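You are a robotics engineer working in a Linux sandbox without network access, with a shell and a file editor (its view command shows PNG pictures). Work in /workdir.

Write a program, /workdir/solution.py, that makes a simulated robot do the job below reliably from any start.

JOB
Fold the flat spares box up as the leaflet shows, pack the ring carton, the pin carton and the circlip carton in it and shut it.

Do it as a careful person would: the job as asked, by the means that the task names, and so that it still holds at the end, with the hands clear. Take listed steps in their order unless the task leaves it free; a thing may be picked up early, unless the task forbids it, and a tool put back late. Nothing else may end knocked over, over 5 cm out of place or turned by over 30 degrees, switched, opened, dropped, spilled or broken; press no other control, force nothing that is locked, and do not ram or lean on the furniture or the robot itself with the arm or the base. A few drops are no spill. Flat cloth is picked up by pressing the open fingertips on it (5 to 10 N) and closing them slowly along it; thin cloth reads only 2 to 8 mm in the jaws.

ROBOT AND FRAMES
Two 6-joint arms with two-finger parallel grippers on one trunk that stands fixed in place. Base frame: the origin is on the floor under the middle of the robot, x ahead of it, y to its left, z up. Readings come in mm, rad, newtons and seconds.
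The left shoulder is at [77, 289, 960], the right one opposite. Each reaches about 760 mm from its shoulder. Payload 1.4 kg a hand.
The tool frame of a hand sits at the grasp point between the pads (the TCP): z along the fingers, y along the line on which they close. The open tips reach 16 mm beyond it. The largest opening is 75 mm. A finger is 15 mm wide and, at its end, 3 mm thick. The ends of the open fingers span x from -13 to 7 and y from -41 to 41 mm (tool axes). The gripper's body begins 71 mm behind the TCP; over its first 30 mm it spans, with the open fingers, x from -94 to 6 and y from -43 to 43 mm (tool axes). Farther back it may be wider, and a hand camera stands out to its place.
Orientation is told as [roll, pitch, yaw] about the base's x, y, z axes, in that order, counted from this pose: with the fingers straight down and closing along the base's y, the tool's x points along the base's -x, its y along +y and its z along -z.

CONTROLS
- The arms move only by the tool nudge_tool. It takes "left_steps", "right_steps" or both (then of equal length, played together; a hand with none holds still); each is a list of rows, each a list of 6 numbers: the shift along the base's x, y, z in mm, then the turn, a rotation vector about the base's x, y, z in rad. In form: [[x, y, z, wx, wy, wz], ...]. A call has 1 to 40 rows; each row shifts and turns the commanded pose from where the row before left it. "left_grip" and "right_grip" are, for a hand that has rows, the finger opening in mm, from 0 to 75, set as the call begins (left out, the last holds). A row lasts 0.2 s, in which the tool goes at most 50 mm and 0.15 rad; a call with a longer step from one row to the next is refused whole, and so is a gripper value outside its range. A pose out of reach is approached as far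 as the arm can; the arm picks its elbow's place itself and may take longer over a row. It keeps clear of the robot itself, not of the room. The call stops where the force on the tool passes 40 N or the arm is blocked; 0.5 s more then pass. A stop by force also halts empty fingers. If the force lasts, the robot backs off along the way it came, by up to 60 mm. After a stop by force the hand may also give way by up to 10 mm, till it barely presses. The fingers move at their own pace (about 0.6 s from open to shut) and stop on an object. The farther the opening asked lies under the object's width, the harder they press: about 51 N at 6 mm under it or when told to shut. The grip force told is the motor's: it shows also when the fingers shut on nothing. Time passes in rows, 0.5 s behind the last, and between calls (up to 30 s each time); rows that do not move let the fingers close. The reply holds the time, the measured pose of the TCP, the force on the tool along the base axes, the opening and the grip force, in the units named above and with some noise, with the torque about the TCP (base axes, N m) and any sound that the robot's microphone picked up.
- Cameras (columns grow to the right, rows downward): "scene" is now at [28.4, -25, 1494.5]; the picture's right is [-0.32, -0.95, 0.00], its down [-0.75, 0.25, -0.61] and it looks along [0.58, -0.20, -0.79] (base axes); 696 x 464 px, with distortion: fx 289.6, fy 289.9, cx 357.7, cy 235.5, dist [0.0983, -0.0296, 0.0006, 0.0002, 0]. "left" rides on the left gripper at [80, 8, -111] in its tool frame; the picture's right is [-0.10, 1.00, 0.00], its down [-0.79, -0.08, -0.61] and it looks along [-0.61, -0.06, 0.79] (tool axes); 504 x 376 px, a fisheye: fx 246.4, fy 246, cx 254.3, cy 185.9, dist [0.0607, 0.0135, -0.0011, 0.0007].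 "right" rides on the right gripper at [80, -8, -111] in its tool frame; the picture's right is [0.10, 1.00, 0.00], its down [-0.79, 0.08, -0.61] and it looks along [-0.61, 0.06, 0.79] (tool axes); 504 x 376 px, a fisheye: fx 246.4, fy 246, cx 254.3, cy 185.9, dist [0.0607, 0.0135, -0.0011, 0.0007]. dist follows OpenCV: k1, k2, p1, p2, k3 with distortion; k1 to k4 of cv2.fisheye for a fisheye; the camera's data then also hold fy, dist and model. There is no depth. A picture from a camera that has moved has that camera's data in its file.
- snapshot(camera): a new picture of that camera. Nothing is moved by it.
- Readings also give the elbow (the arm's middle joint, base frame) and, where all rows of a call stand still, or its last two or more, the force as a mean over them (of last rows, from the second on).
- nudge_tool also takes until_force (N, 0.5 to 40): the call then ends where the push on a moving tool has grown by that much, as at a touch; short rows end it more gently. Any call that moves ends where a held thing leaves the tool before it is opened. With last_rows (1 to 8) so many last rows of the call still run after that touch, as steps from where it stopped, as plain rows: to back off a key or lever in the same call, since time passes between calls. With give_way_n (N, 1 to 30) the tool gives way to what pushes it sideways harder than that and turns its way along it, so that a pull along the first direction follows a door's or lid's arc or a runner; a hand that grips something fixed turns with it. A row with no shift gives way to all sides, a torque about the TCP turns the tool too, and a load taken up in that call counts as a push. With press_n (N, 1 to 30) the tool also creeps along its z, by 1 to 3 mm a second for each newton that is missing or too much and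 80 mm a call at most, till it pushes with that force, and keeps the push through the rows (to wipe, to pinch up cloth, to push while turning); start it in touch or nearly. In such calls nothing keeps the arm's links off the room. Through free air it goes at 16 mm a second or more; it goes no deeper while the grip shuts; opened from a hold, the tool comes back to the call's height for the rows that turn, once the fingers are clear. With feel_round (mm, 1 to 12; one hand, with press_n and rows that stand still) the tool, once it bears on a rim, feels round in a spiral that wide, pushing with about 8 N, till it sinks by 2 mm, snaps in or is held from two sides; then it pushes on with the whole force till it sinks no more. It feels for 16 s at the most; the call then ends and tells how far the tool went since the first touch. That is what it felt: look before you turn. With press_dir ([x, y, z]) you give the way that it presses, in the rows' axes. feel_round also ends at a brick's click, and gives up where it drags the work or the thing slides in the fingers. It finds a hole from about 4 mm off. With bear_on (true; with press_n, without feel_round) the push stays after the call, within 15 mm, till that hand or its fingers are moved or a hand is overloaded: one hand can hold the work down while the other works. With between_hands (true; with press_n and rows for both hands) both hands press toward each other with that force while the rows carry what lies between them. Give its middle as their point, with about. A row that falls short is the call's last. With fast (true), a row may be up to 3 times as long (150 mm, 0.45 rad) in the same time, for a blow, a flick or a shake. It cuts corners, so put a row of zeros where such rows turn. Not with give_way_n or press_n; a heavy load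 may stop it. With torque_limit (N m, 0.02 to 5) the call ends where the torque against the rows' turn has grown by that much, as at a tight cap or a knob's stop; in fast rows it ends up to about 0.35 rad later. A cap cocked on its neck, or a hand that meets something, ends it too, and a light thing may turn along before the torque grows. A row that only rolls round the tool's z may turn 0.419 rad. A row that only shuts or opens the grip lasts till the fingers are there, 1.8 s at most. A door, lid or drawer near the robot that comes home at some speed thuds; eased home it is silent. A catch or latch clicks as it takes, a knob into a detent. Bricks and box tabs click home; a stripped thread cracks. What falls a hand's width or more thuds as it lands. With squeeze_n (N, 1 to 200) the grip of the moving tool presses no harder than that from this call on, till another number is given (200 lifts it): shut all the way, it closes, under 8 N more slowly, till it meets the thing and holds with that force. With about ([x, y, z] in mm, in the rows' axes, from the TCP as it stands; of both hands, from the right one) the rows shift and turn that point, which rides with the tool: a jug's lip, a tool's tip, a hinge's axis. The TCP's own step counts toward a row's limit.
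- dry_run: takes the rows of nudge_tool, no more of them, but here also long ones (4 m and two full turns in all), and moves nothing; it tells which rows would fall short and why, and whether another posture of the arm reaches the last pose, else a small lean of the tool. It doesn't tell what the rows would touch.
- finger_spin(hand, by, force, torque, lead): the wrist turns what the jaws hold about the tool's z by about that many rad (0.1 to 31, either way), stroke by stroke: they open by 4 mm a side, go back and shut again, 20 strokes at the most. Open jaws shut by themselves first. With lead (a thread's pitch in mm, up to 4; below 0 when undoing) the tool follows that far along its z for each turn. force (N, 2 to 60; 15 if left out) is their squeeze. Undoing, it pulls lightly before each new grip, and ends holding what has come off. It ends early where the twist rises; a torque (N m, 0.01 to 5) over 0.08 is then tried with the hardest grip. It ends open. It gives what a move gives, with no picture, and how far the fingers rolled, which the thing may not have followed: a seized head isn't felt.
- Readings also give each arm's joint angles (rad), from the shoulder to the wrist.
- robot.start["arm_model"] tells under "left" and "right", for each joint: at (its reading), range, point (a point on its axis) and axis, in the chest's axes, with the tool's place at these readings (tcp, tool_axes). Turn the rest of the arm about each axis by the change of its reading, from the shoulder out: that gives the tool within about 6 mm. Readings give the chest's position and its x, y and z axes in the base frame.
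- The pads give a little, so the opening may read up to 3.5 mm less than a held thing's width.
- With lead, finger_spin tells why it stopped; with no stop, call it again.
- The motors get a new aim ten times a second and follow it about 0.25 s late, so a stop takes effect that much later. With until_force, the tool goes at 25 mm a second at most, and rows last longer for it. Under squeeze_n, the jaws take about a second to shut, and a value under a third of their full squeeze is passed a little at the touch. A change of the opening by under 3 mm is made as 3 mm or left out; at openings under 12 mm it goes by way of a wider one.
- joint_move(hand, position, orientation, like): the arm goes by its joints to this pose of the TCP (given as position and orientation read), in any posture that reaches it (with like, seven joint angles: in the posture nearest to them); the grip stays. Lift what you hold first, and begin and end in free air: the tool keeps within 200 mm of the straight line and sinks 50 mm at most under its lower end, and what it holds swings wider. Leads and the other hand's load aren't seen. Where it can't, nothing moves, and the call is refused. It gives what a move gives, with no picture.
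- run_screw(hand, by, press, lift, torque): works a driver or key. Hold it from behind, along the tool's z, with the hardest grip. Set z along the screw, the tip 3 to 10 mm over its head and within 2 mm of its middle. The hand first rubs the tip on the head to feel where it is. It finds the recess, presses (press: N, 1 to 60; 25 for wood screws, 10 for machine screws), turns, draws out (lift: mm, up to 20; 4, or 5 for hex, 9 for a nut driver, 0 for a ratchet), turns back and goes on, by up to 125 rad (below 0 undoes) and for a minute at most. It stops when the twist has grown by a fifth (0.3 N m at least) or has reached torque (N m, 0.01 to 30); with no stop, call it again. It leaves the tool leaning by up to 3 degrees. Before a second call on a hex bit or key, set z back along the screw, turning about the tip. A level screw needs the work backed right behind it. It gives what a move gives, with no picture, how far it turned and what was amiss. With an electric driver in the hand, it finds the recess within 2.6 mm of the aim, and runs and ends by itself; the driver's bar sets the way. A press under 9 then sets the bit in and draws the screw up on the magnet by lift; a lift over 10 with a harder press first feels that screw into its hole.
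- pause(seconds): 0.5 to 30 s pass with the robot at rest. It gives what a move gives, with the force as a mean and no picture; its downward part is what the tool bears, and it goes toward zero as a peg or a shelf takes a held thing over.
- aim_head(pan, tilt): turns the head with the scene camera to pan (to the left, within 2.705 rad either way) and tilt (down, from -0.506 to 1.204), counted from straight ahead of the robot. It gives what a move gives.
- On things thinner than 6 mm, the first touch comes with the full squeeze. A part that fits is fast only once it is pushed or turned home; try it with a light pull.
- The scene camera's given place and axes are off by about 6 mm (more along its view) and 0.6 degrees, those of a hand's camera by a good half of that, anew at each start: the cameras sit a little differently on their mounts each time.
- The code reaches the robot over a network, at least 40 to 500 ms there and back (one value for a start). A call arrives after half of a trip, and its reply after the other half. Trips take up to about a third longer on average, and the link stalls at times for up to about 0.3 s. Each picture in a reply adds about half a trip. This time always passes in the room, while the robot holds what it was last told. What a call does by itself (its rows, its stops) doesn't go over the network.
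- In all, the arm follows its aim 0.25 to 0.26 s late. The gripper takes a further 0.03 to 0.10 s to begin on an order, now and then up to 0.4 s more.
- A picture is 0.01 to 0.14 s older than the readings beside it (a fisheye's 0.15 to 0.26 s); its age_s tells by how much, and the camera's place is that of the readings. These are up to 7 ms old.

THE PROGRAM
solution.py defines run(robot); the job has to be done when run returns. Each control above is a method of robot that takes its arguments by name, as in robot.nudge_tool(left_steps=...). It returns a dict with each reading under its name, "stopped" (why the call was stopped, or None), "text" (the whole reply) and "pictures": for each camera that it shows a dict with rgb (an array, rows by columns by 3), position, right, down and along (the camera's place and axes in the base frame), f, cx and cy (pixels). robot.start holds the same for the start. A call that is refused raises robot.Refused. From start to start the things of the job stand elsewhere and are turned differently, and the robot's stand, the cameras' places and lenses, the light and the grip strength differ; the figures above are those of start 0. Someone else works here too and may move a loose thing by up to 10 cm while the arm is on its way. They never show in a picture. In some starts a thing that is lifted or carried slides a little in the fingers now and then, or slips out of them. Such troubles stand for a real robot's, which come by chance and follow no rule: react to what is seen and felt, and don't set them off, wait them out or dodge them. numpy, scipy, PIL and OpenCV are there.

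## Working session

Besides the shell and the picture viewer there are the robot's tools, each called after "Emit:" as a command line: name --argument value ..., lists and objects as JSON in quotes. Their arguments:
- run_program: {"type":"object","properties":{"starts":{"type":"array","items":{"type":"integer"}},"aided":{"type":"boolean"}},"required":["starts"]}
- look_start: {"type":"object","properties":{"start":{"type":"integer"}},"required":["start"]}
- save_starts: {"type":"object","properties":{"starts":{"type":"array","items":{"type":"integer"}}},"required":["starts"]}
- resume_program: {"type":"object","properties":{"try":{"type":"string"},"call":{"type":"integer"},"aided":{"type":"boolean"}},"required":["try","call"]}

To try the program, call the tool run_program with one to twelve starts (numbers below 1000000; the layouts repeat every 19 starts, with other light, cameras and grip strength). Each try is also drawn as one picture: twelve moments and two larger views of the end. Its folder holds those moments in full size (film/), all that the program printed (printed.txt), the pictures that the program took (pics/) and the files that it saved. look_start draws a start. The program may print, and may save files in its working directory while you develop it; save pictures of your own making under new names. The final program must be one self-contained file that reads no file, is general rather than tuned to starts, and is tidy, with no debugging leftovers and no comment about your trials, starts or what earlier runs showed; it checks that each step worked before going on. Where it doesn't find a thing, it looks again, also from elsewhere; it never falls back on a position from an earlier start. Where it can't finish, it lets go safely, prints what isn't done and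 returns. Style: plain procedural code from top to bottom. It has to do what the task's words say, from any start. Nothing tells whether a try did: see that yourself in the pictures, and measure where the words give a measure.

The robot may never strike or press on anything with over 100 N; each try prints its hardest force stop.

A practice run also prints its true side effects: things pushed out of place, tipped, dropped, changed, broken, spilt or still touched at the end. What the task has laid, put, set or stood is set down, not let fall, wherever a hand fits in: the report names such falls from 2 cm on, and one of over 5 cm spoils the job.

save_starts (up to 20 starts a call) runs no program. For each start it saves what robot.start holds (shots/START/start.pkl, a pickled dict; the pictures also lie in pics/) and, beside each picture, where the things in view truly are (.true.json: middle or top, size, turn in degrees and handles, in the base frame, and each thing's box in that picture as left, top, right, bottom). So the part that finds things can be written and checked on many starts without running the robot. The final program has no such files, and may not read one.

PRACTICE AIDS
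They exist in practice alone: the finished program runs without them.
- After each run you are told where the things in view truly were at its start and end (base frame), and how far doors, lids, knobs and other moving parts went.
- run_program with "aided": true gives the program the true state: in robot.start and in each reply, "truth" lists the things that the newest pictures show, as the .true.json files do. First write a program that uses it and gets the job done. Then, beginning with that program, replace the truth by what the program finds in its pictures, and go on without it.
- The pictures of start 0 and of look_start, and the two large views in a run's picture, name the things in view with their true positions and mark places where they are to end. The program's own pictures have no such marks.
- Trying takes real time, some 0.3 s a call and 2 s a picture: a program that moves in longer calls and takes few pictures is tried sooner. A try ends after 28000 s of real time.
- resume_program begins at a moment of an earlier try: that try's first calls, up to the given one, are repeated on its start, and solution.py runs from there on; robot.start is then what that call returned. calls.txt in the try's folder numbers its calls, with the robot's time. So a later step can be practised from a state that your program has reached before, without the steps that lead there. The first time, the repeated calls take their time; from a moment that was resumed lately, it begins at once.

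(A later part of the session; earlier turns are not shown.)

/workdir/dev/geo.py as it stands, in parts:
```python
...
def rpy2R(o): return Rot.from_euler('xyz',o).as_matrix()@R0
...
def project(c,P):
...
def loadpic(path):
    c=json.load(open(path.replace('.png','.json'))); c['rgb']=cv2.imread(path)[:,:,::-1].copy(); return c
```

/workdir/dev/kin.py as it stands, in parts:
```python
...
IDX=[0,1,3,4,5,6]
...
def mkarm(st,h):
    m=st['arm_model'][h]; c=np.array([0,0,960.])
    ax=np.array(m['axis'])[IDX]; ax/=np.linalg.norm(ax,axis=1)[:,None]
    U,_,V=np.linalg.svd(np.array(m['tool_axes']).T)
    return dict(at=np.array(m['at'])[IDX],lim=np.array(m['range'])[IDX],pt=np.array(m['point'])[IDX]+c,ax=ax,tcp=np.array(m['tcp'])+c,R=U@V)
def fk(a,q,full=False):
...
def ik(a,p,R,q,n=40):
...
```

View /tmp/m.png

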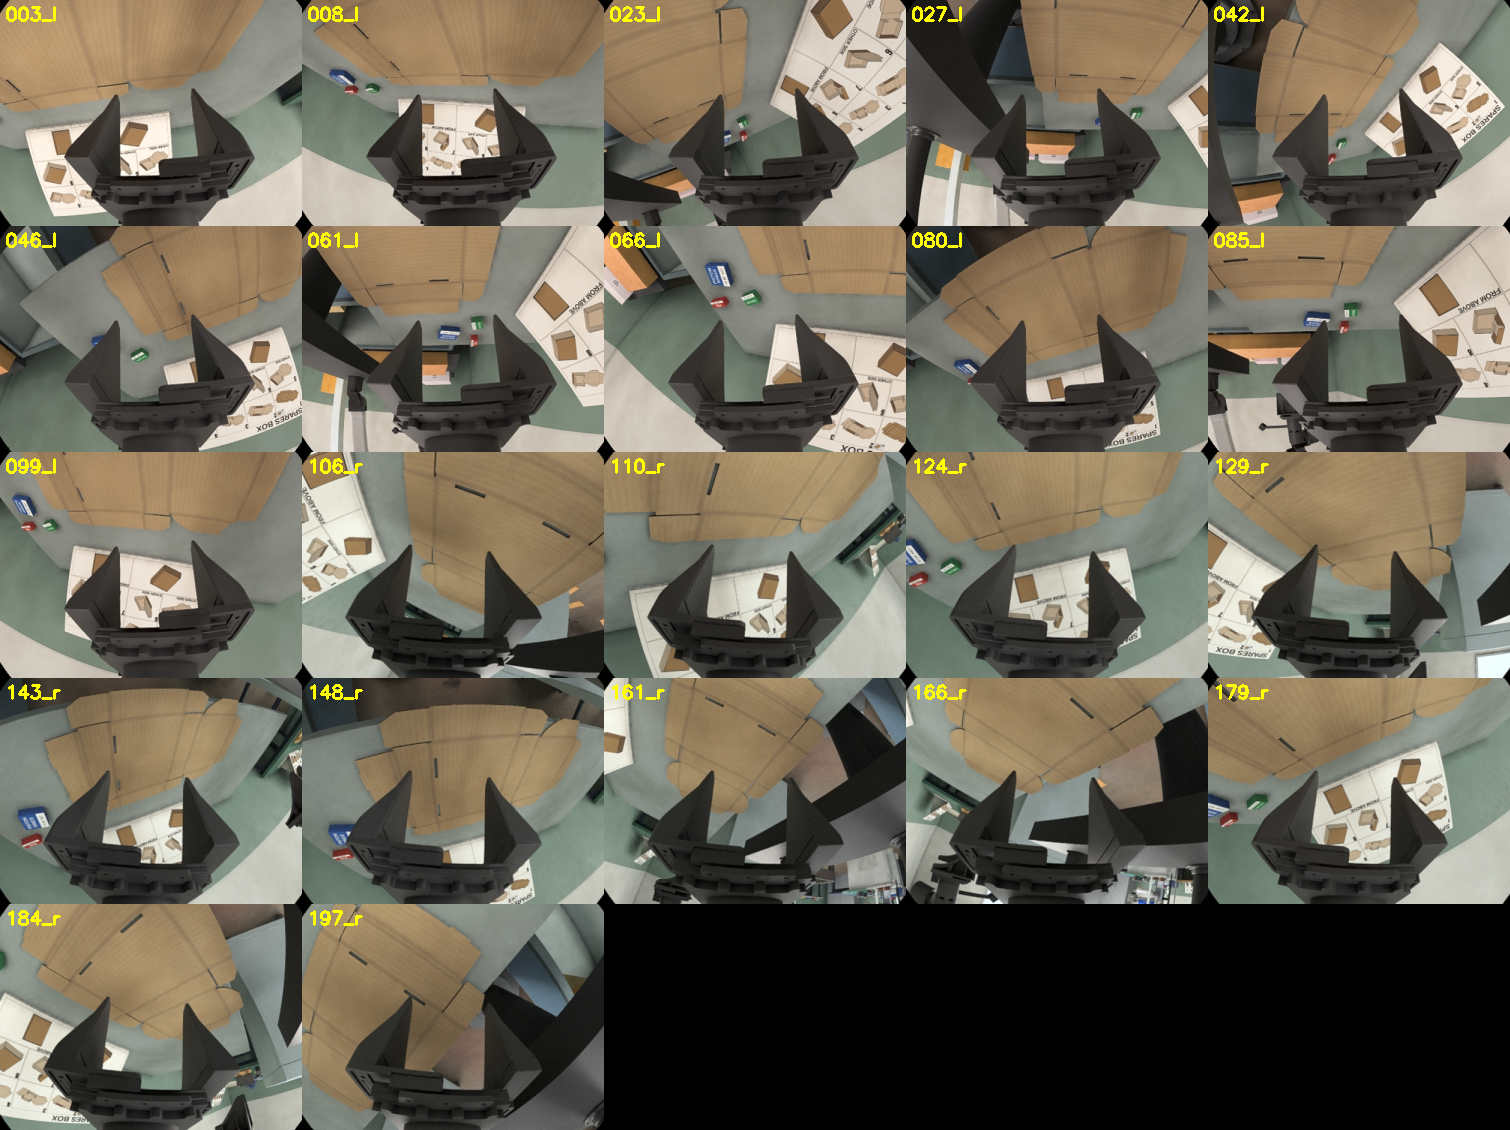

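```bash
cd /workdir; cat > dev/rect.py <<'EOF'
import sys; sys.path.insert(0,'/workdir/dev')
from geo import *
def rectify(c,T,s=2.5,z=1.5,ext=(-190,310,-160,160)):
    # image: x = v , y = u
    v,u=np.meshgrid(np.arange(ext[0],ext[1],1/s),np.arange(ext[2],ext[3],1/s))
    P=np.stack([u.ravel(),v.ravel(),np.full(u.size,z)],1)@T[1].T+T[0]
    uv=project(c,P).reshape(*u.shape,2).astype(np.float32)
    return cv2.remap(c['rgb'],uv[...,0],uv[...,1],cv2.INTER_CUBIC)
def grid(im,s=2.5,ext=(-190,310,-160,160),step=50):
    im=im.copy()
    for v in range(-200,400,step):
        x=int((v-ext[0])*s); cv2.line(im,(x,0),(x,12),(255,255,0),1); cv2.putText(im,str(v),(x+2,22),0,.4,(255,255,0),1)
    for u in range(-200,200,step):
        y=int((u-ext[2])*s); cv2.line(im,(0,y),(12,y),(255,255,0),1); cv2.putText(im,str(u),(14,y+4),0,.4,(255,255,0),1)
    return im
EOF
python3 -c "
import sys; sys.path.insert(0,'dev')
from rect import *
T=(np.array([372,136,741.5]),Rot.from_euler('z',2.1,degrees=True).as_matrix())
ims=[grid(rectify(loadpic(f'runs/004_start4/pics/{n}.png'),T)) for n in ('148_right','080_left')]
cv2.imwrite('/tmp/m.png',np.vstack(ims)[:,:,::-1])
import json
# average pivots in the box frame
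from collections import defaultdict
D=defaultdict(list)
for i in range(19):
    Tt={}
    for c in ['scene','left','right']:
        for t in json.load(open(f'shots/{i}/pics/000_{c}.true.json'))['things']: Tt[t['name']]=t
    b=np.array(Tt['flat spares box']['centre'][:2])
    ks=[k for k in ('lid','back wall','front wall','inner wall','wall top','lid flap') if 'flat spares box '+k in Tt]
    P=np.array([Tt['flat spares box '+k]['centre'][:2] for k in ks]+[b]); d=np.linalg.svd(P-P.mean(0))[2][0]
    y=np.radians(Tt['flat spares box']['yaw']); v=np.array([-np.sin(y),np.cos(y)]); v=d*np.sign(d@v); u=np.array([v[1],-v[0]])
    for k,t in Tt.items():
        for f in ('centre','pivot','top'):
            if f in t and k.startswith('flat'): w=np.array(t[f][:2])-b; D[k[16:],f].append([w@u,w@v])
        if 'handles' in t: w=np.array(t['handles'][0][:2])-b; D[k[16:],'h'].append([w@u,w@v])
for k in sorted(D): print(k,np.mean(D[k],0).round(1),np.std(D[k],0).round(1),len(D[k]))
"
```

```text
('', 'centre') [0. 0.] [0. 0.] 19
('back wall', 'centre') [ 0.2 95.7] [0.4 0.4] 19
('back wall', 'pivot') [ 0.1 71.6] [0.4 0.3] 19
('front wall', 'centre') [  0.1 -95.8] [0.4 0.4] 19
('front wall', 'pivot') [  0.1 -71.6] [0.4 0.4] 19
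('inner wall', 'centre') [   0.  -150.1] [0.3 0.4] 18
('inner wall', 'h') [  -0.  -165.8] [0.4 0.4] 18
('inner wall', 'pivot') [  -0.  -126.5] [0.4 0.4] 18
('inside', 'top') [-0.   1.7] [0.4 0.5] 19
('left back ear', 'centre') [-120.4   95.2] [0.4 0.4] 18
('left back ear', 'h') [-110.8  115.7] [0.3 0.4] 18
('left back ear', 'pivot') [-121.    68.2] [0.4 0.4] 18
('left front ear', 'centre') [-120.5  -97.5] [0.4 0.4] 18
('left front ear', 'h') [-110.7 -120.1] [0.4 0.3] 18
('left front ear', 'pivot') [-121.2  -68.3] [0.5 0.4] 18
('left lid wing', 'centre') [-110.   189.3] [0.5 0.4] 13
('left lid wing', 'h') [-123.8  200.4] [0.3 0.4] 13
('left lid wing', 'pivot') [-91.8 186.4] [0.2 0.3] 13
('left side', 'centre') [-1.206e+02 -1.000e-01] [0.4 0.3] 19
('left side', 'pivot') [-96.5  -0. ] [0.4 0.5] 19
('lid', 'centre') [  0.  186.3] [0.4 0.5] 18
('lid', 'pivot') [1.000e-01 1.196e+02] [0.4 0.5] 18
('lid flap', 'centre') [-1.000e-01  2.723e+02] [0.3 0.2] 3
('lid flap', 'h') [  0.  284.5] [0.1 0.2] 3
('lid flap', 'pivot') [-1.000e-01  2.526e+02] [0.3 0.2] 3
('right back ear', 'centre') [120.4  95.2] [0.3 0.4] 14
('right back ear', 'h') [116.3 115.6] [0.4 0.3] 14
('right back ear', 'pivot') [121.2  68.2] [0.4 0.3] 14
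('right front ear', 'centre') [120.7 -97.6] [0.3 0.6] 11
('right front ear', 'h') [ 116.1 -120.2] [0.4 0.3] 11
('right front ear', 'pivot') [121.3 -68.4] [0.3 0.4] 11
('right lid wing', 'centre') [110.4 189.3] [0.3 0. ] 2
('right lid wing', 'h') [124.2 200.2] [0.1 0. ] 2
('right lid wing', 'pivot') [ 92.3 186.4] [0.3 0. ] 2
('right side', 'centre') [120.8  -0. ] [0.4 0.3] 19
('right side', 'pivot') [96.5 -0.1] [0.4 0.4] 19
('wall top', 'centre') [ 1.000e-01 -1.232e+02] [0.3 0.5] 18
('wall top', 'pivot') [   0.  -119.6] [0.4 0.4] 18
```

View /tmp/m.png

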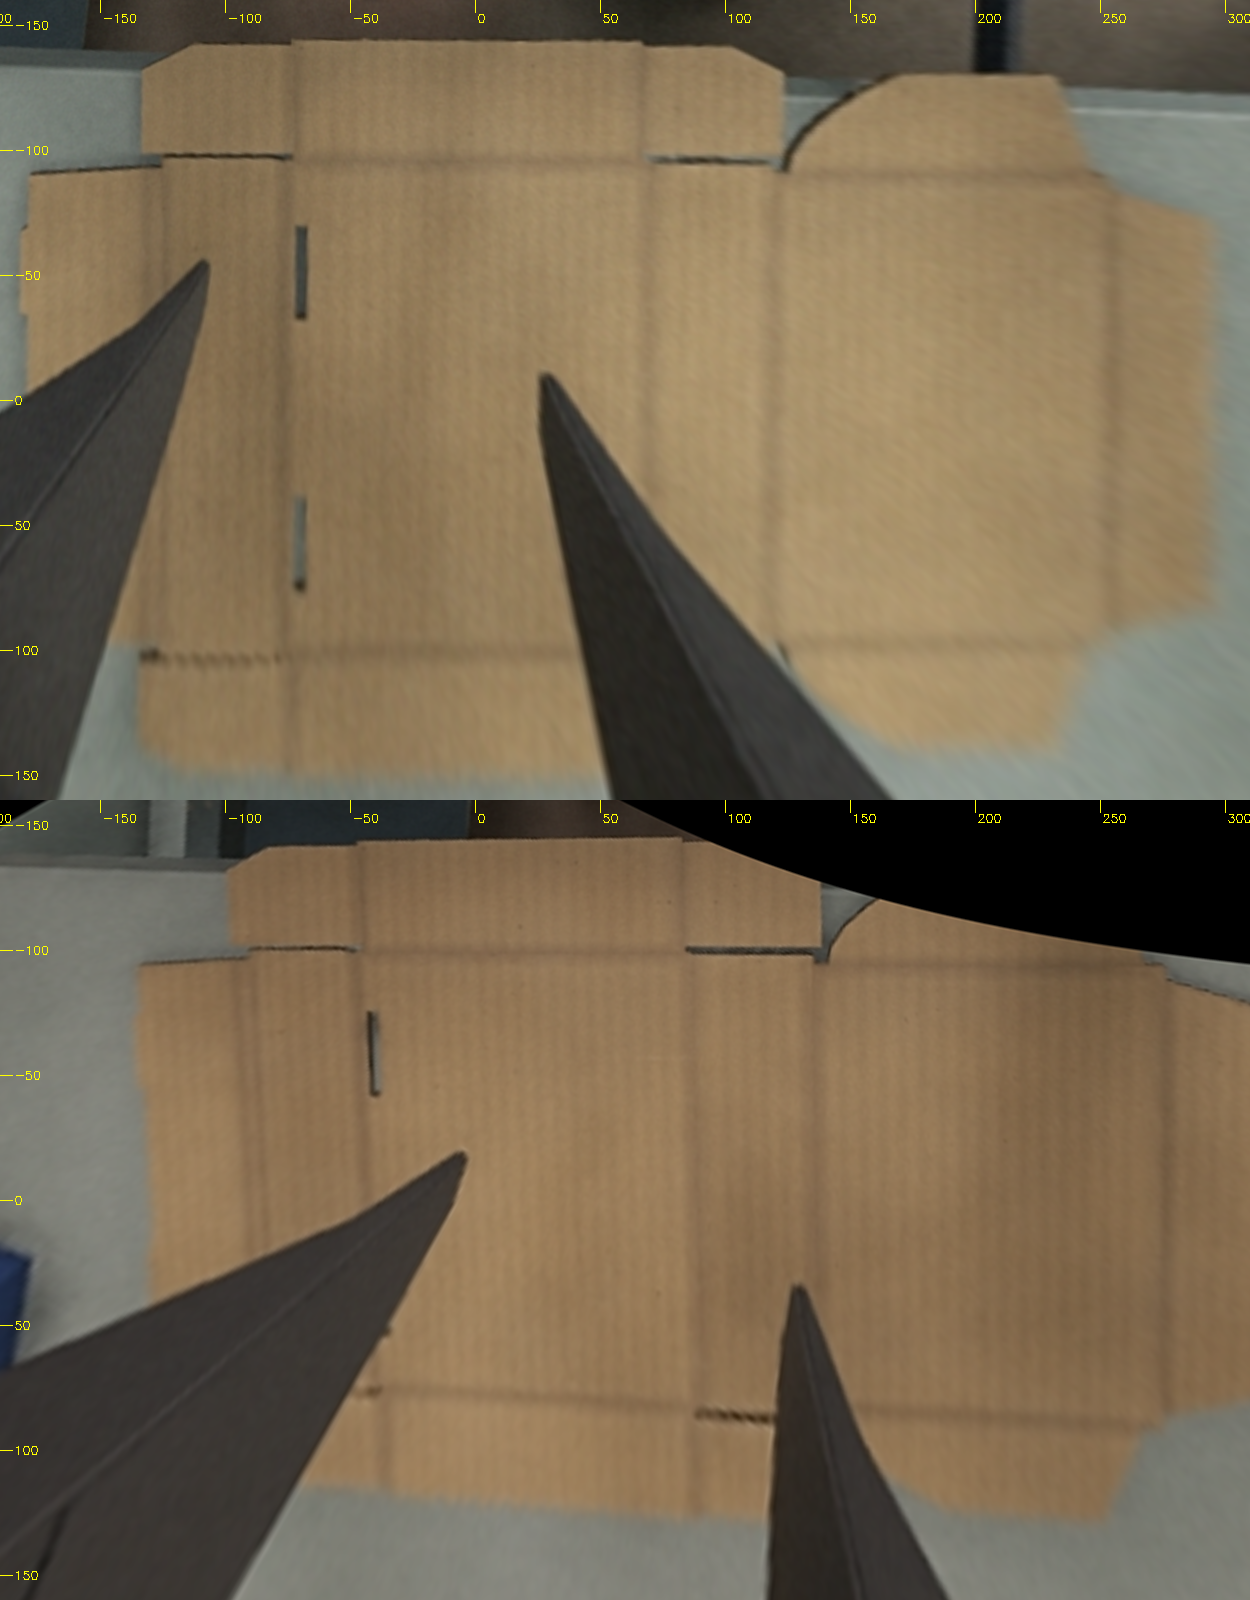

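```bash
cd /workdir; cat > dev/flatfit.py <<'EOF'
import sys; sys.path.insert(0,'/workdir/dev')
from rect import *
from kin import *
from scipy.optimize import least_squares
HALF=[(0,-171),(35,-171),(36,-173.5),(68,-173.5),(69,-171),(91,-171),(94,-126.6),(98,-126.6),(132,-127),(143.5,-107),(143.5,-68.3),(144.7,-68.3),(144.7,68.3),(143.5,68.3),(143.5,102),(132,122),(98,122),(92,123),(105,131),(118,144),(129,165),(129,232),(92,245),(92,252.6),(84,252.6),(75,292),(0,292)]
def outline(step=4):
    H=np.array(HALF,float); O=np.vstack([H,(H*[-1,1])[::-1]])
    P=[];N=[]
    for a,b in zip(O[:-1],O[1:]):
        L=np.linalg.norm(b-a)
        if L<7: continue
        t=(b-a)/L
        for s in np.linspace(3,L-3,max(1,int(L/step))): P.append(a+s*t);N.append([t[1],-t[0]])
    for sg in (1,-1):
        pass
    return np.array(P),np.array(N)
def warm(rgb):
    f=cv2.GaussianBlur(rgb.astype(np.float32),(0,0),.7)+8
    return np.log(f[...,0]/f[...,2]),np.log(f.mean(2))
def moved(c,x):
    d=dict(c); R=Rot.from_rotvec(x[3:]).as_matrix()
    for k in ('right','down','along'): d[k]=R@np.asarray(c[k])
    d['position']=np.asarray(c['position'])+x[:3]; return d
def samp(im,uv): 
    return cv2.remap(im,uv[...,0].astype(np.float32),uv[...,1].astype(np.float32),cv2.INTER_LINEAR,borderMode=cv2.BORDER_CONSTANT,borderValue=np.nan)
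def fitcam(c,T,x0=None):
    w,l=warm(c['rgb']); P2,N2=outline()
    P=np.c_[P2,np.full(len(P2),1.5)]@T[1].T+T[0]; N=np.c_[N2,0*P2[:,0]]@T[1].T
    x=np.zeros(6) if x0 is None else x0.copy()
    dark=cv2.dilate(cv2.morphologyEx((l<np.log(85)).astype(np.uint8),cv2.MORPH_OPEN,np.ones((5,5))),np.ones((3,3))).astype(np.float32)
    for W in (40,30,20,12,8,5,4,3):
        cc=moved(c,x); uv=project(cc,P); t=project(cc,P+np.cross([0,0,1],N))-uv; n=np.c_[t[:,1],-t[:,0]]; n/=np.linalg.norm(n,axis=1)[:,None]
        n*=np.sign(((project(cc,P+N)-uv)*n).sum(1))[:,None]
        s=np.arange(-W-3,W+3.1,.5); G=uv[:,None]+n[:,None]*s[None,:,None]
        pw=samp(w,G); pl=samp(l,G); pd=samp(dark,G)
        g=(pw[:,:-4]-pw[:,4:])+.5*np.abs(pl[:,:-4]-pl[:,4:]); ss=s[2:-2]
        g[:,4:-4]*=(pw[:,:-12]>.25)&(pd[:,12:]<.5)&(pw[:,12:]<.25); g[:,:4]=0; g[:,-4:]=0; g=np.nan_to_num(g)
        k=np.argmax(g*np.exp(-.5*(ss/W)**2),1); i=np.arange(len(k)); ok=g[i,k]>.12
        k=np.clip(k,2,g.shape[1]-3); gg=np.stack([g[i,k+j] for j in range(-2,3)],1).clip(1e-6)**2
        off=ss[k]+.5*(gg@np.arange(-2,3))/gg.sum(1)
        tgt=uv+n*off[:,None]
        def res(x): return np.r_[((project(moved(c,x),P[ok])-tgt[ok])*n[ok]).sum(1)/(max(W/6,.4)),x[:3]/10,x[3:]/.05]
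        r=least_squares(res,x,loss='cauchy',x_scale=[1,1,1,.004,.004,.004]); x=r.x
    e=((project(moved(c,x),P)-tgt)*n).sum(1); sc=np.abs(((project(moved(c,x),P+N)-project(moved(c,x),P))*n).sum(1))
    cov=np.linalg.inv(r.jac.T@r.jac)
    return x,ok,e,sc,cov
if __name__=='__main__':
    np.set_printoptions(precision=2,suppress=True,linewidth=170)
    L=pickle.load(open('runs/004_start4/log.pkl','rb'))
    T=(np.array([372,136,741.5]),Rot.from_euler('z',2.1,degrees=True).as_matrix())
    out=[];E=[];ims=[]
    for i,l in enumerate(L):
        if l['tag'][:4]!='snap': continue
        h=l['tag'][4:]; c=l['pics'][h]
        x,ok,e,sc,cov=fitcam(c,T)
        print(h,x[:3],np.degrees(x[3:]),ok.sum(),np.median(np.abs(e[ok])).round(2),np.sqrt(np.diag(cov))[:3])
        out.append((h,L[i-1]['r'],c,x,cov,L[i-1]['cmd'][h])); E.append(np.where(ok&(abs(e)<3),-e/sc,np.nan))
        if np.sqrt(np.diag(cov))[:3].max()<.8:
            im=rectify(moved(c,x),T).astype(float); im[im.mean(2)<80]=np.nan; ims.append(im)
    pickle.dump(out,open('/tmp/cams.pkl','wb'))
    cv2.imwrite('/tmp/m.png',grid(np.nan_to_num(np.nanmedian(ims,0)).astype(np.uint8))[:,:,::-1])
EOF
python3 dev/flatfit.py 2>&1 | grep -v Warn | awk 'NR%2==0'
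```

```text
left [-5.31 -6.76  5.44] [-2.23 -1.82 -0.54] 160 0.09 [0.74 1.08 0.54]
left [-7.23  1.07  1.3 ] [-1.7  -3.85 -1.95] 222 0.08 [0.75 1.19 0.23]
left [-7.38 -1.81  8.65] [-1.21 -3.21 -2.07] 129 0.29 [1.47 0.67 1.19]
left [-1.92  3.22 -1.18] [-3.9  -2.47 -1.39] 128 0.05 [2.36 2.09 0.66]
left [-6.67 -1.08 -3.61] [-3.26 -1.65 -2.16] 171 0.15 [0.43 0.55 0.56]
left [-11.24   0.61  -5.37] [-3.94 -1.98 -1.18] 181 0.1 [0.88 0.73 1.23]
left [-6.17  3.09  2.24] [-3.23 -3.32 -0.63] 132 0.06 [1.09 1.16 1.09]
left [-4.23  3.64 -0.12] [-2.88 -2.98 -0.93] 100 0.05 [3.14 4.23 1.1 ]
left [-3.74  2.68 -1.23] [-4.02 -1.96 -1.38] 207 0.08 [0.27 0.55 0.21]
left [-6.74  5.56  6.01] [-2.53 -3.17 -0.73] 110 0.05 [1.61 0.77 1.25]
left [-7.46  2.59  0.11] [-1.67 -4.03 -0.94] 208 0.09 [0.91 1.5  0.45]
right [-0.1  -4.09 -6.55] [-0.32  0.59  0.15] 179 0.07 [0.91 1.39 0.2 ]
right [-1.3   6.53 -1.57] [-0.27  0.47  0.42] 193 0.1 [0.4  0.42 0.56]
right [ 3.67 -1.01 -5.9 ] [ 1.35 -0.31  0.95] 188 0.08 [0.62 1.24 0.58]
right [-1.98  3.46 -5.69] [-0.19  0.29  0.13] 204 0.39 [0.53 0.53 0.26]
right [ 1.03  5.27 -2.76] [-0.37  0.2   0.39] 233 0.08 [0.28 0.4  0.52]
right [ 2.39  5.96 -3.69] [-0.04  0.08  0.28] 214 0.07 [0.22 0.34 0.41]
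right [-4.27  1.74 -2.91] [-0.76  0.18 -0.38] 231 0.43 [0.73 0.37 0.41]
right [-3.43 -0.63 -4.49] [-1.04  0.15 -0.16] 216 0.41 [0.38 0.27 0.34]
right [ 5.11 -3.04 -4.92] [ 0.48 -0.47  1.4 ] 160 0.09 [0.52 1.3  0.5 ]
right [-1.86  5.82 -5.58] [-0.35  0.16 -0.16] 236 0.44 [0.72 0.68 0.38]
right [-2.69 -2.98 -5.4 ] [-0.61  0.05 -1.15] 170 0.09 [0.55 0.34 0.48]
```

View /tmp/m.png

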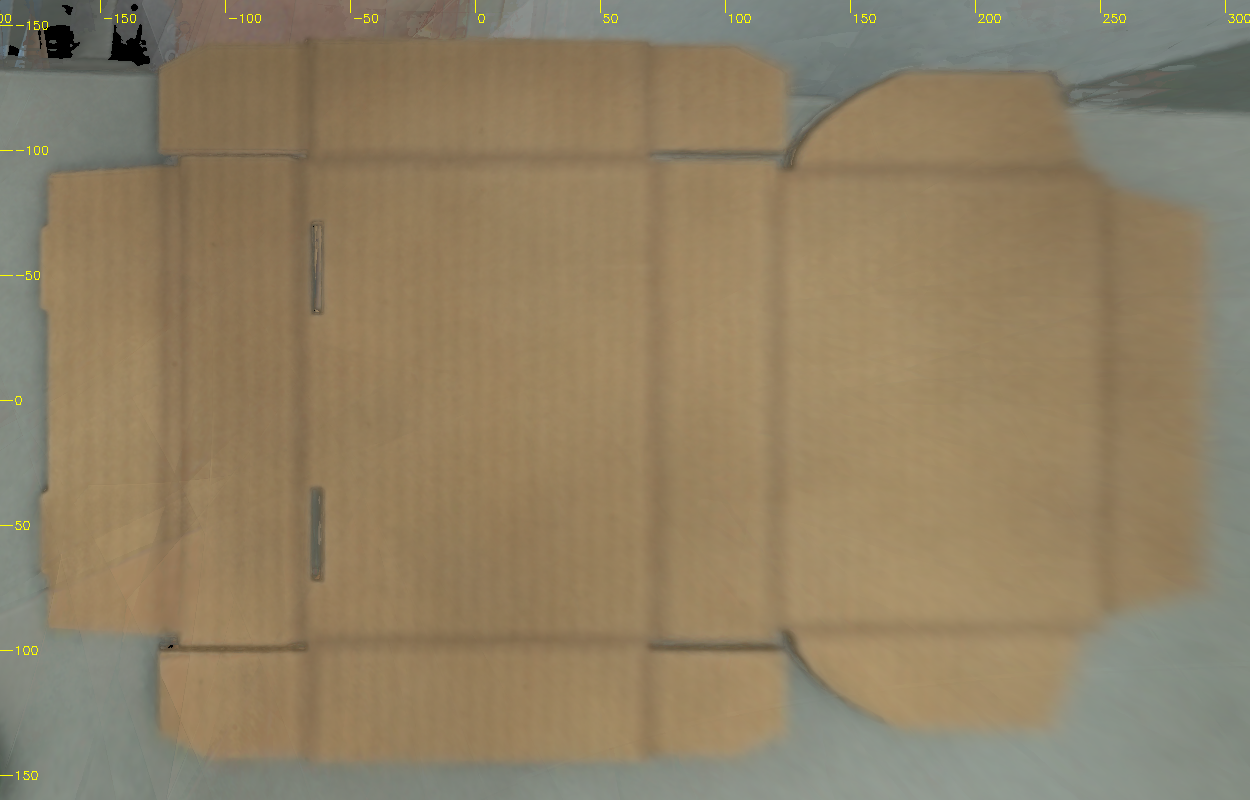

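```bash
cd /workdir; cat > dev/refine.py <<'EOF'
import flatfit
from flatfit import *
np.set_printoptions(precision=2,suppress=True,linewidth=170)
T=(np.array([372,136,741.5]),Rot.from_euler('z',2.1,degrees=True).as_matrix())
flatfit.HALF[:]=[(0,-170.6),(35,-170.6),(36,-173.7),(68,-173.7),(69,-170.6),(91,-170.6),(94,-126.6),(99,-126.8),(132,-126.8),(142.7,-107),(142.7,-68.3),(144.7,-68.3),(144.7,68.3),(142.3,68.3),(142.3,105),(132,123.5),(99,123.5),(92,126),(104,131),(112,139),(122,153),(131,171),(131,231),(93,243),(92,252.6),(86,252.6),(76,292),(0,292)]
C=pickle.load(open('/tmp/cams.pkl','rb')); out=[];E=[];ims=[]
for h,r,c,x,cov,cmd in C:
    x,ok,e,sc,cov=fitcam(c,T); out.append((h,r,c,x,cov,cmd)); E.append(np.where(ok&(abs(e)<3)&(sc>.6),-e/sc,np.nan))
    if np.sqrt(np.diag(cov))[:3].max()<.8:
        im=rectify(moved(c,x),T,s=5,ext=(50,300,-150,-60)).astype(float); im[im.mean(2)<80]=np.nan; ims.append(im)
pickle.dump(out,open('/tmp/cams.pkl','wb'))
P,N=outline(); m=np.nanmedian(E,0); k=0
for i in range(1,len(P)+1):
    if i==len(P) or np.linalg.norm(N[i]-N[k])>1e-3 or abs((P[i]-P[k])@N[k])>.1:
        print(P[k],P[i-1],m[k:i][[0,(i-k)//2,-1]],np.nanmean(m[k:i]).round(2)); k=i
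cv2.imwrite('/tmp/m.png',grid(np.nan_to_num(np.nanmedian(ims,0)).astype(np.uint8),s=5,ext=(50,300,-150,-60),step=10)[:,:,::-1])
EOF
cd dev; python3 -W ignore refine.py
```

```text
[   3.  -170.6] [  32.  -170.6] [0.05 0.06 0.08] 0.05
[  39.  -173.7] [  65.  -173.7] [-0.07 -0.    0.01] -0.01
[  72.  -170.6] [  88.  -170.6] [0.18 0.05 0.19] 0.16
[  91.2  -167.61] [  93.8  -129.59] [-0.01 -0.01 -0.15] -0.07
[ 102.  -126.8] [ 129.  -126.8] [-0.29  0.   -0.08] -0.05
[ 133.43 -124.16] [ 141.27 -109.64] [ 0.18  0.05 -0.02] 0.09
[ 142.7 -104. ] [142.7 -71.3] [ 0.02  0.09 -0.04] 0.04
[144.7 -65.3] [144.7  65.3] [-0.44 -0.03 -0.47] -0.1
[142.3  71.3] [142.3 102. ] [0.02 0.03 0.05] 0.02
[140.84 107.62] [133.46 120.88] [-0.03  0.1   0.49] 0.19
[129.  123.5] [102.  123.5] [0.62 0.69 0.41] 0.62
[ 96.17 124.51] [ 96.17 124.51] [-3.04 -3.04 -3.04] -3.04
[ 94.77 127.15] [101.23 129.85] [-0.16  0.25  0.48] 0.19
[106.12 133.12] [109.88 136.88] [0.1  0.42 0.42] 0.26
[113.74 141.44] [120.26 150.56] [0.65 0.64 0.16] 0.54
[123.34 155.68] [129.66 168.32] [0.17 0.36 0.25] 0.34
[131. 174.] [131. 228.] [ 0.58  0.13 -0.04] 0.12
[128.14 231.9 ] [ 95.86 242.1 ] [-0.71  0.83  1.71] 0.67
[ 92.69 245.98] [ 92.31 249.62] [ 0.08 -0.08 -0.08] 0.0
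[ 85.26 255.51] [ 76.74 289.09] [ 0.05 -0.18 -1.  ] -0.3
[ 73. 292.] [-73. 292.] [-0.01  0.   -0.55] -0.04
[-76.74 289.09] [-85.26 255.51] [-0.71 -0.02  0.18] -0.26
[-92.31 249.62] [-92.69 245.98] [0.02 0.49 0.49] 0.26
[-95.86 242.1 ] [-128.14  231.9 ] [1.47  nan  nan] 1.27
[-131.  228.] [-131.  174.] [0.61 0.3  0.67] 0.81
[-129.66  168.32] [-123.34  155.68] [0.46 0.56 0.34] 0.52
[-120.26  150.56] [-113.74  141.44] [0.43 1.02 1.52] 0.95
[-109.88  136.88] [-106.12  133.12] [0.86 0.98 0.98] 0.92
[-101.23  129.85] [-94.77 127.15] [0.16 1.79 0.56] 0.84
[-94.83 124.99] [-94.83 124.99] [-2.47 -2.47 -2.47] -2.47
[-102.   123.5] [-129.   123.5] [ 0.89  0.69 -0.53] 0.45
[-133.46  120.88] [-140.84  107.62] [0.79 0.66 0.03] 0.52
[-142.3  102. ] [-142.3   71.3] [-0.08 -0.03  0.05] -0.02
[-144.7   65.3] [-144.7  -65.3] [-0.49 -0.03 -0.17] -0.06
[-142.7  -71.3] [-142.7 -104. ] [-1.09  0.01  0.85] -0.18
[-141.27 -109.64] [-133.43 -124.16] [ nan 0.48 0.5 ] 0.38
[-129.  -126.8] [-102.  -126.8] [-0.06 -0.03 -0.11] -0.05
[ -93.8  -129.59] [ -91.2  -167.61] [-0.12 -0.06 -0.06] -0.06
[ -88.  -170.6] [ -72.  -170.6] [-0.02  0.02  0.05] 0.0
[ -65.  -173.7] [ -39.  -173.7] [-0.02  0.02 -0.01] 0.01
[ -32.  -170.6] [  -3.  -170.6] [0.07 0.05 0.07] 0.08
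```

View /tmp/m.png

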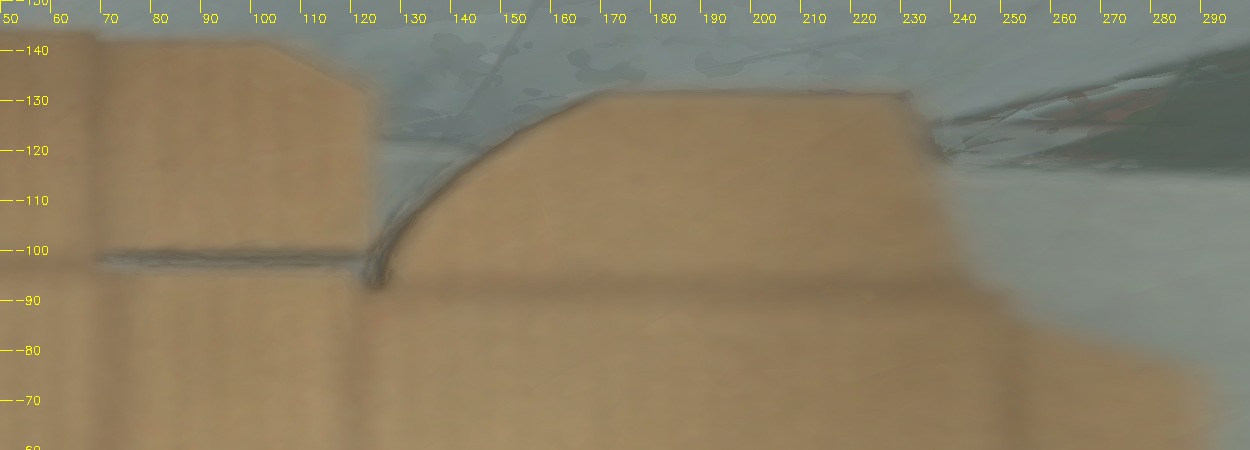

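```bash
cd /workdir/dev; cat > errfit.py <<'EOF'
from flatfit import *
np.set_printoptions(precision=2,suppress=True,linewidth=170)
C=pickle.load(open('/tmp/cams.pkl','rb'))
st=pickle.load(open('../shots/4/start.pkl','rb'))
def grav(a,q):
    p,R,J,P,A=fk(a,q,True)
    M=[(1.3,(P[1]+P[2])/2,1),(.95,(P[2]+P[3])/2,2),(.45,(P[3]+P[4])/2,3),(.4,P[4]*.3+P[5]*.7,4),(.75,P[5]*.6+p*.4,5)]
    return np.array([sum(np.cross(c-P[j],[0,0,-9.81*m])@A[j] for m,c,k in M if k>=j) for j in range(6)])/1000
for h in ('left','right'):
    a=mkarm(st,h); D=[d for d in C if d[0]==h]
    rows=[]
    for _,r,c,x,cov,cmd in D:
        q=np.array(r[h+'_joint angles'])[IDX]
        p,R=np.array(r[h+'_position']),rpy2R(r[h+'_orientation'])
        q2=ik(a,p,R,q)[0]; qc=ik(a,*cmd,q)[0]
        p,R,J,P,A=fk(a,q2,True); cp=np.array(c['position'])
        Jc=np.vstack([np.cross(A,cp-P).T,A.T]); RR=np.kron(np.eye(2),R)
        rows.append((Jc,RR,grav(a,q2),np.sign(qc-q2),x,np.linalg.cholesky(np.linalg.inv(cov*.5+np.diag([.3,.3,.3,.001,.001,.001])**2)).T,R.T@(cp-p),q2))
    print(h,np.mean([r[6] for r in rows],0),np.std([r[6] for r in rows],0))
    for name,use in (('off',(1,0,0,0)),('off+g',(1,1,0,0)),('off+g+play',(1,1,1,0)),('off+g+sgn g',(1,1,0,1)),('all',(1,1,1,1))):
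        AA=[];bb=[];raw=[]
        for Jc,RR,g,s,x,W,_,_ in rows:
            M=np.hstack([Jc*.001,RR*[1,1,1,.001,.001,.001],Jc*g*.001*use[1],Jc*s*.001*use[2],Jc*np.tanh(g/.05)*.001*use[3]]); AA.append(W@M); bb.append(W@x); raw.append((M,x))
        pr=np.diag(1/np.r_[[40]*6,3,3,3,8,8,8,[20]*6,[20]*6,[20]*6])
        th=np.linalg.lstsq(np.vstack(AA+[pr]),np.r_[np.concatenate(bb),np.zeros(30)],rcond=None)[0]
        res=np.array([x-M@th for M,x in raw])
        print(name,'chi',np.sqrt(np.mean((np.vstack(AA)@th-np.concatenate(bb))**2)).round(2),'res',res.std(0)[:3],np.degrees(res.std(0)[3:]))
        if name!='off': print('    ',th.reshape(5,6).round(1).tolist())
    if h=='left':
      for Jc,RR,g,s,x,W,_,q in rows: print(np.linalg.solve(Jc,x-RR@(th[6:12]*[1,1,1,.001,.001,.001])).round(3)*1000,g,s.astype(int))
EOF
python3 errfit.py
```

```text
left [  80.43    8.03 -110.49] [0.3  0.22 0.21]
off chi 4.48 res [3.34 2.86 2.99] [0.39 0.39 0.35]
off+g chi 3.74 res [2.89 2.9  2.7 ] [0.37 0.51 0.34]
     [[-8.6, -59.9, 65.1, -71.7, -42.5, -20.4], [0.5, -0.7, -6.0, 3.5, -11.2, 3.5], [-0.0, 2.8, -1.8, 7.1, 27.5, -38.8], [-0.0, -0.0, -0.0, -0.0, -0.0, -0.0], [-0.0, -0.0, -0.0, -0.0, -0.0, -0.0]]
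off+g+play chi 3.51 res [2.82 2.86 2.66] [0.38 0.5  0.27]
     [[-9.6, -63.0, 75.5, -72.7, -42.7, -20.1], [0.3, -0.9, -6.0, 3.3, -10.7, 3.9], [-0.0, 3.1, -3.4, 5.8, 26.8, -25.1], [-1.2, -2.0, -1.7, -2.1, -0.4, -2.3], [-0.0, -0.0, -0.0, -0.0, -0.0, -0.0]]
off+g+sgn g chi 3.7 res [2.89 2.87 2.69] [0.38 0.52 0.34]
     [[-8.6, -47.3, 51.9, -72.9, -42.9, -20.6], [0.5, -0.7, -6.1, 3.4, -11.5, 3.3], [0.0, 2.7, -1.8, 5.7, 10.6, -48.5], [-0.0, -0.0, 0.0, 0.0, 0.0, -0.0], [-0.0, -11.8, 13.0, 1.9, 3.6, 0.9]]
all chi 3.47 res [2.82 2.83 2.65] [0.38 0.51 0.27]
     [[-9.6, -49.8, 60.5, -74.0, -43.1, -20.3], [0.3, -0.9, -6.1, 3.2, -11.1, 3.8], [-0.0, 3.0, -3.4, 4.2, 7.4, -24.0], [-1.3, -1.9, -1.8, -2.2, -0.6, -2.3], [0.0, -12.4, 15.1, 2.1, 4.0, 0.1]]
[-15. -37.  49. -63. -50. -21.] [ 0.    6.09  4.65  0.64 -0.24  0.03] [-1  1  1 -1  1 -1]
[ -12.  -64.  113. -111.  -34.  -13.] [ 0.   10.34  5.15  0.12  0.24 -0.04] [ 1  1 -1  1 -1 -1]
[-10. -43.  45. -56. -43. -26.] [ 0.    4.07  5.05  0.94  0.07 -0.02] [-1 -1  1 -1  1  1]
[  2. -39.  41. -56. -33.  -6.] [0.   5.43 5.47 0.64 0.01 0.03] [ 1  1 -1  1 -1 -1]
[  2. -49.  60. -66. -22. -17.] [0.   7.05 5.44 0.99 0.   0.05] [-1  1 -1 -1 -1  1]
[  8. -36.  63. -76. -33.  -2.] [ 0.    8.77  5.22  0.35 -0.27  0.04] [-1  1 -1  1  1  1]
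[ -8. -47.  55. -63. -37. -23.] [ 0.    4.87  4.87  0.3   0.16 -0.01] [-1 -1  1 -1 -1 -1]
[ -2. -48.  69. -77. -36. -12.] [ 0.    8.07  5.55  0.55 -0.07  0.02] [ 1  1 -1  1  1  1]
[ -3. -44.  44. -53. -45. -19.] [ 0.    3.09  5.41  0.72 -0.29  0.06] [-1 -1  1 -1  1  1]
[  11.  -52.  102. -111.  -28.    8.] [ 0.    8.92  5.04 -0.03 -0.2   0.04] [ 1  1 -1  1 -1  1]
[  10.  -58.  109. -111.  -30.   -5.] [ 0.    9.3   5.13  0.09 -0.07  0.02] [-1  1 -1 -1 -1  1]
[  2. -42.  40. -43. -41.  -6.] [ 0.    3.8   5.55  0.75 -0.28  0.03] [-1 -1  1 -1  1 -1]
[ -1. -60.  94. -97. -27.  -7.] [ 0.    9.61  5.33  0.34  0.17 -0.01] [-1  1 -1  1 -1 -1]
[-22. -51.  92. -99. -48. -37.] [ 0.    9.39  5.14  0.15  0.23 -0.03] [-1  1  1  1  1  1]
[ -1. -50.  90. -99. -26.  -7.] [ 0.    9.83  5.64  0.59  0.25 -0.05] [-1  1 -1 -1 -1 -1]
[ -8. -41.  69. -76. -37. -17.] [ 0.    8.85  5.1   0.62  0.31 -0.05] [-1 -1  1 -1 -1 -1]
[ -9. -35.  50. -70. -47. -17.] [ 0.    5.4   4.74  0.29 -0.11  0.02] [ 1 -1  1  1  1  1]
[-13. -56.  90. -98. -40. -28.] [ 0.    8.68  5.47  0.47  0.17 -0.03] [-1  1 -1  1 -1  1]
[ -8. -46.  68. -74. -27. -12.] [0.   9.5  5.45 0.84 0.17 0.01] [ 1  1  1 -1 -1 -1]
[-22. -48.  89. -96. -61. -41.] [ 0.   10.15  5.26  0.32  0.06 -0.01] [ 1  1 -1  1  1  1]
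[-21. -40.  58. -72. -43. -30.] [ 0.    6.66  5.35  0.53  0.11 -0.02] [-1 -1  1 -1 -1  1]
[ 17. -37.  50. -73. -14.   9.] [ 0.    5.64  5.06  0.76  0.09 -0.01] [ 1  1  1 -1 -1 -1]
right [  81.3    -7.74 -110.46] [0.28 0.79 0.25]
off chi 3.88 res [1.47 1.4  1.11] [0.22 0.23 0.4 ]
off+g chi 3.4 res [1.36 1.36 1.  ] [0.16 0.15 0.38]
     [[-1.7, 13.0, 37.2, -11.9, 4.4, 4.3], [-0.2, 4.8, 2.4, -7.0, 5.6, -3.7], [0.0, -0.3, -7.7, 14.7, 11.5, 17.6], [-0.0, -0.0, -0.0, -0.0, -0.0, -0.0], [-0.0, -0.0, -0.0, -0.0, -0.0, -0.0]]
off+g+play chi 2.37 res [1.03 1.08 0.89] [0.14 0.14 0.23]
     [[-0.5, 14.1, 25.4, -13.5, 4.8, 4.3], [-0.3, 4.8, 1.8, -7.7, 6.0, -3.2], [-0.0, -0.4, -5.2, 12.1, 12.5, -10.6], [-2.8, -1.1, -0.2, -0.8, -0.8, -4.6], [-0.0, -0.0, -0.0, -0.0, -0.0, -0.0]]
off+g+sgn g chi 3.31 res [1.36 1.33 1.01] [0.17 0.15 0.36]
     [[-1.5, 10.7, 25.7, -10.3, 4.3, 4.3], [-0.1, 4.7, 2.4, -6.9, 6.1, -3.6], [0.0, -0.4, -6.8, 16.4, 18.4, -84.9], [0.0, 0.0, -0.0, -0.0, 0.0, -0.0], [0.0, 2.7, 6.4, -3.3, -1.3, 7.8]]
all chi 2.35 res [1.02 1.08 0.89] [0.14 0.14 0.23]
     [[-0.5, 11.4, 17.6, -12.2, 4.7, 4.4], [-0.3, 4.7, 1.9, -7.6, 6.2, -3.2], [-0.0, -0.4, -4.6, 14.0, 14.1, -13.7], [-2.8, -1.1, -0.1, -0.5, -0.8, -4.7], [0.0, 2.9, 4.4, -2.8, -0.2, 0.1]]
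```

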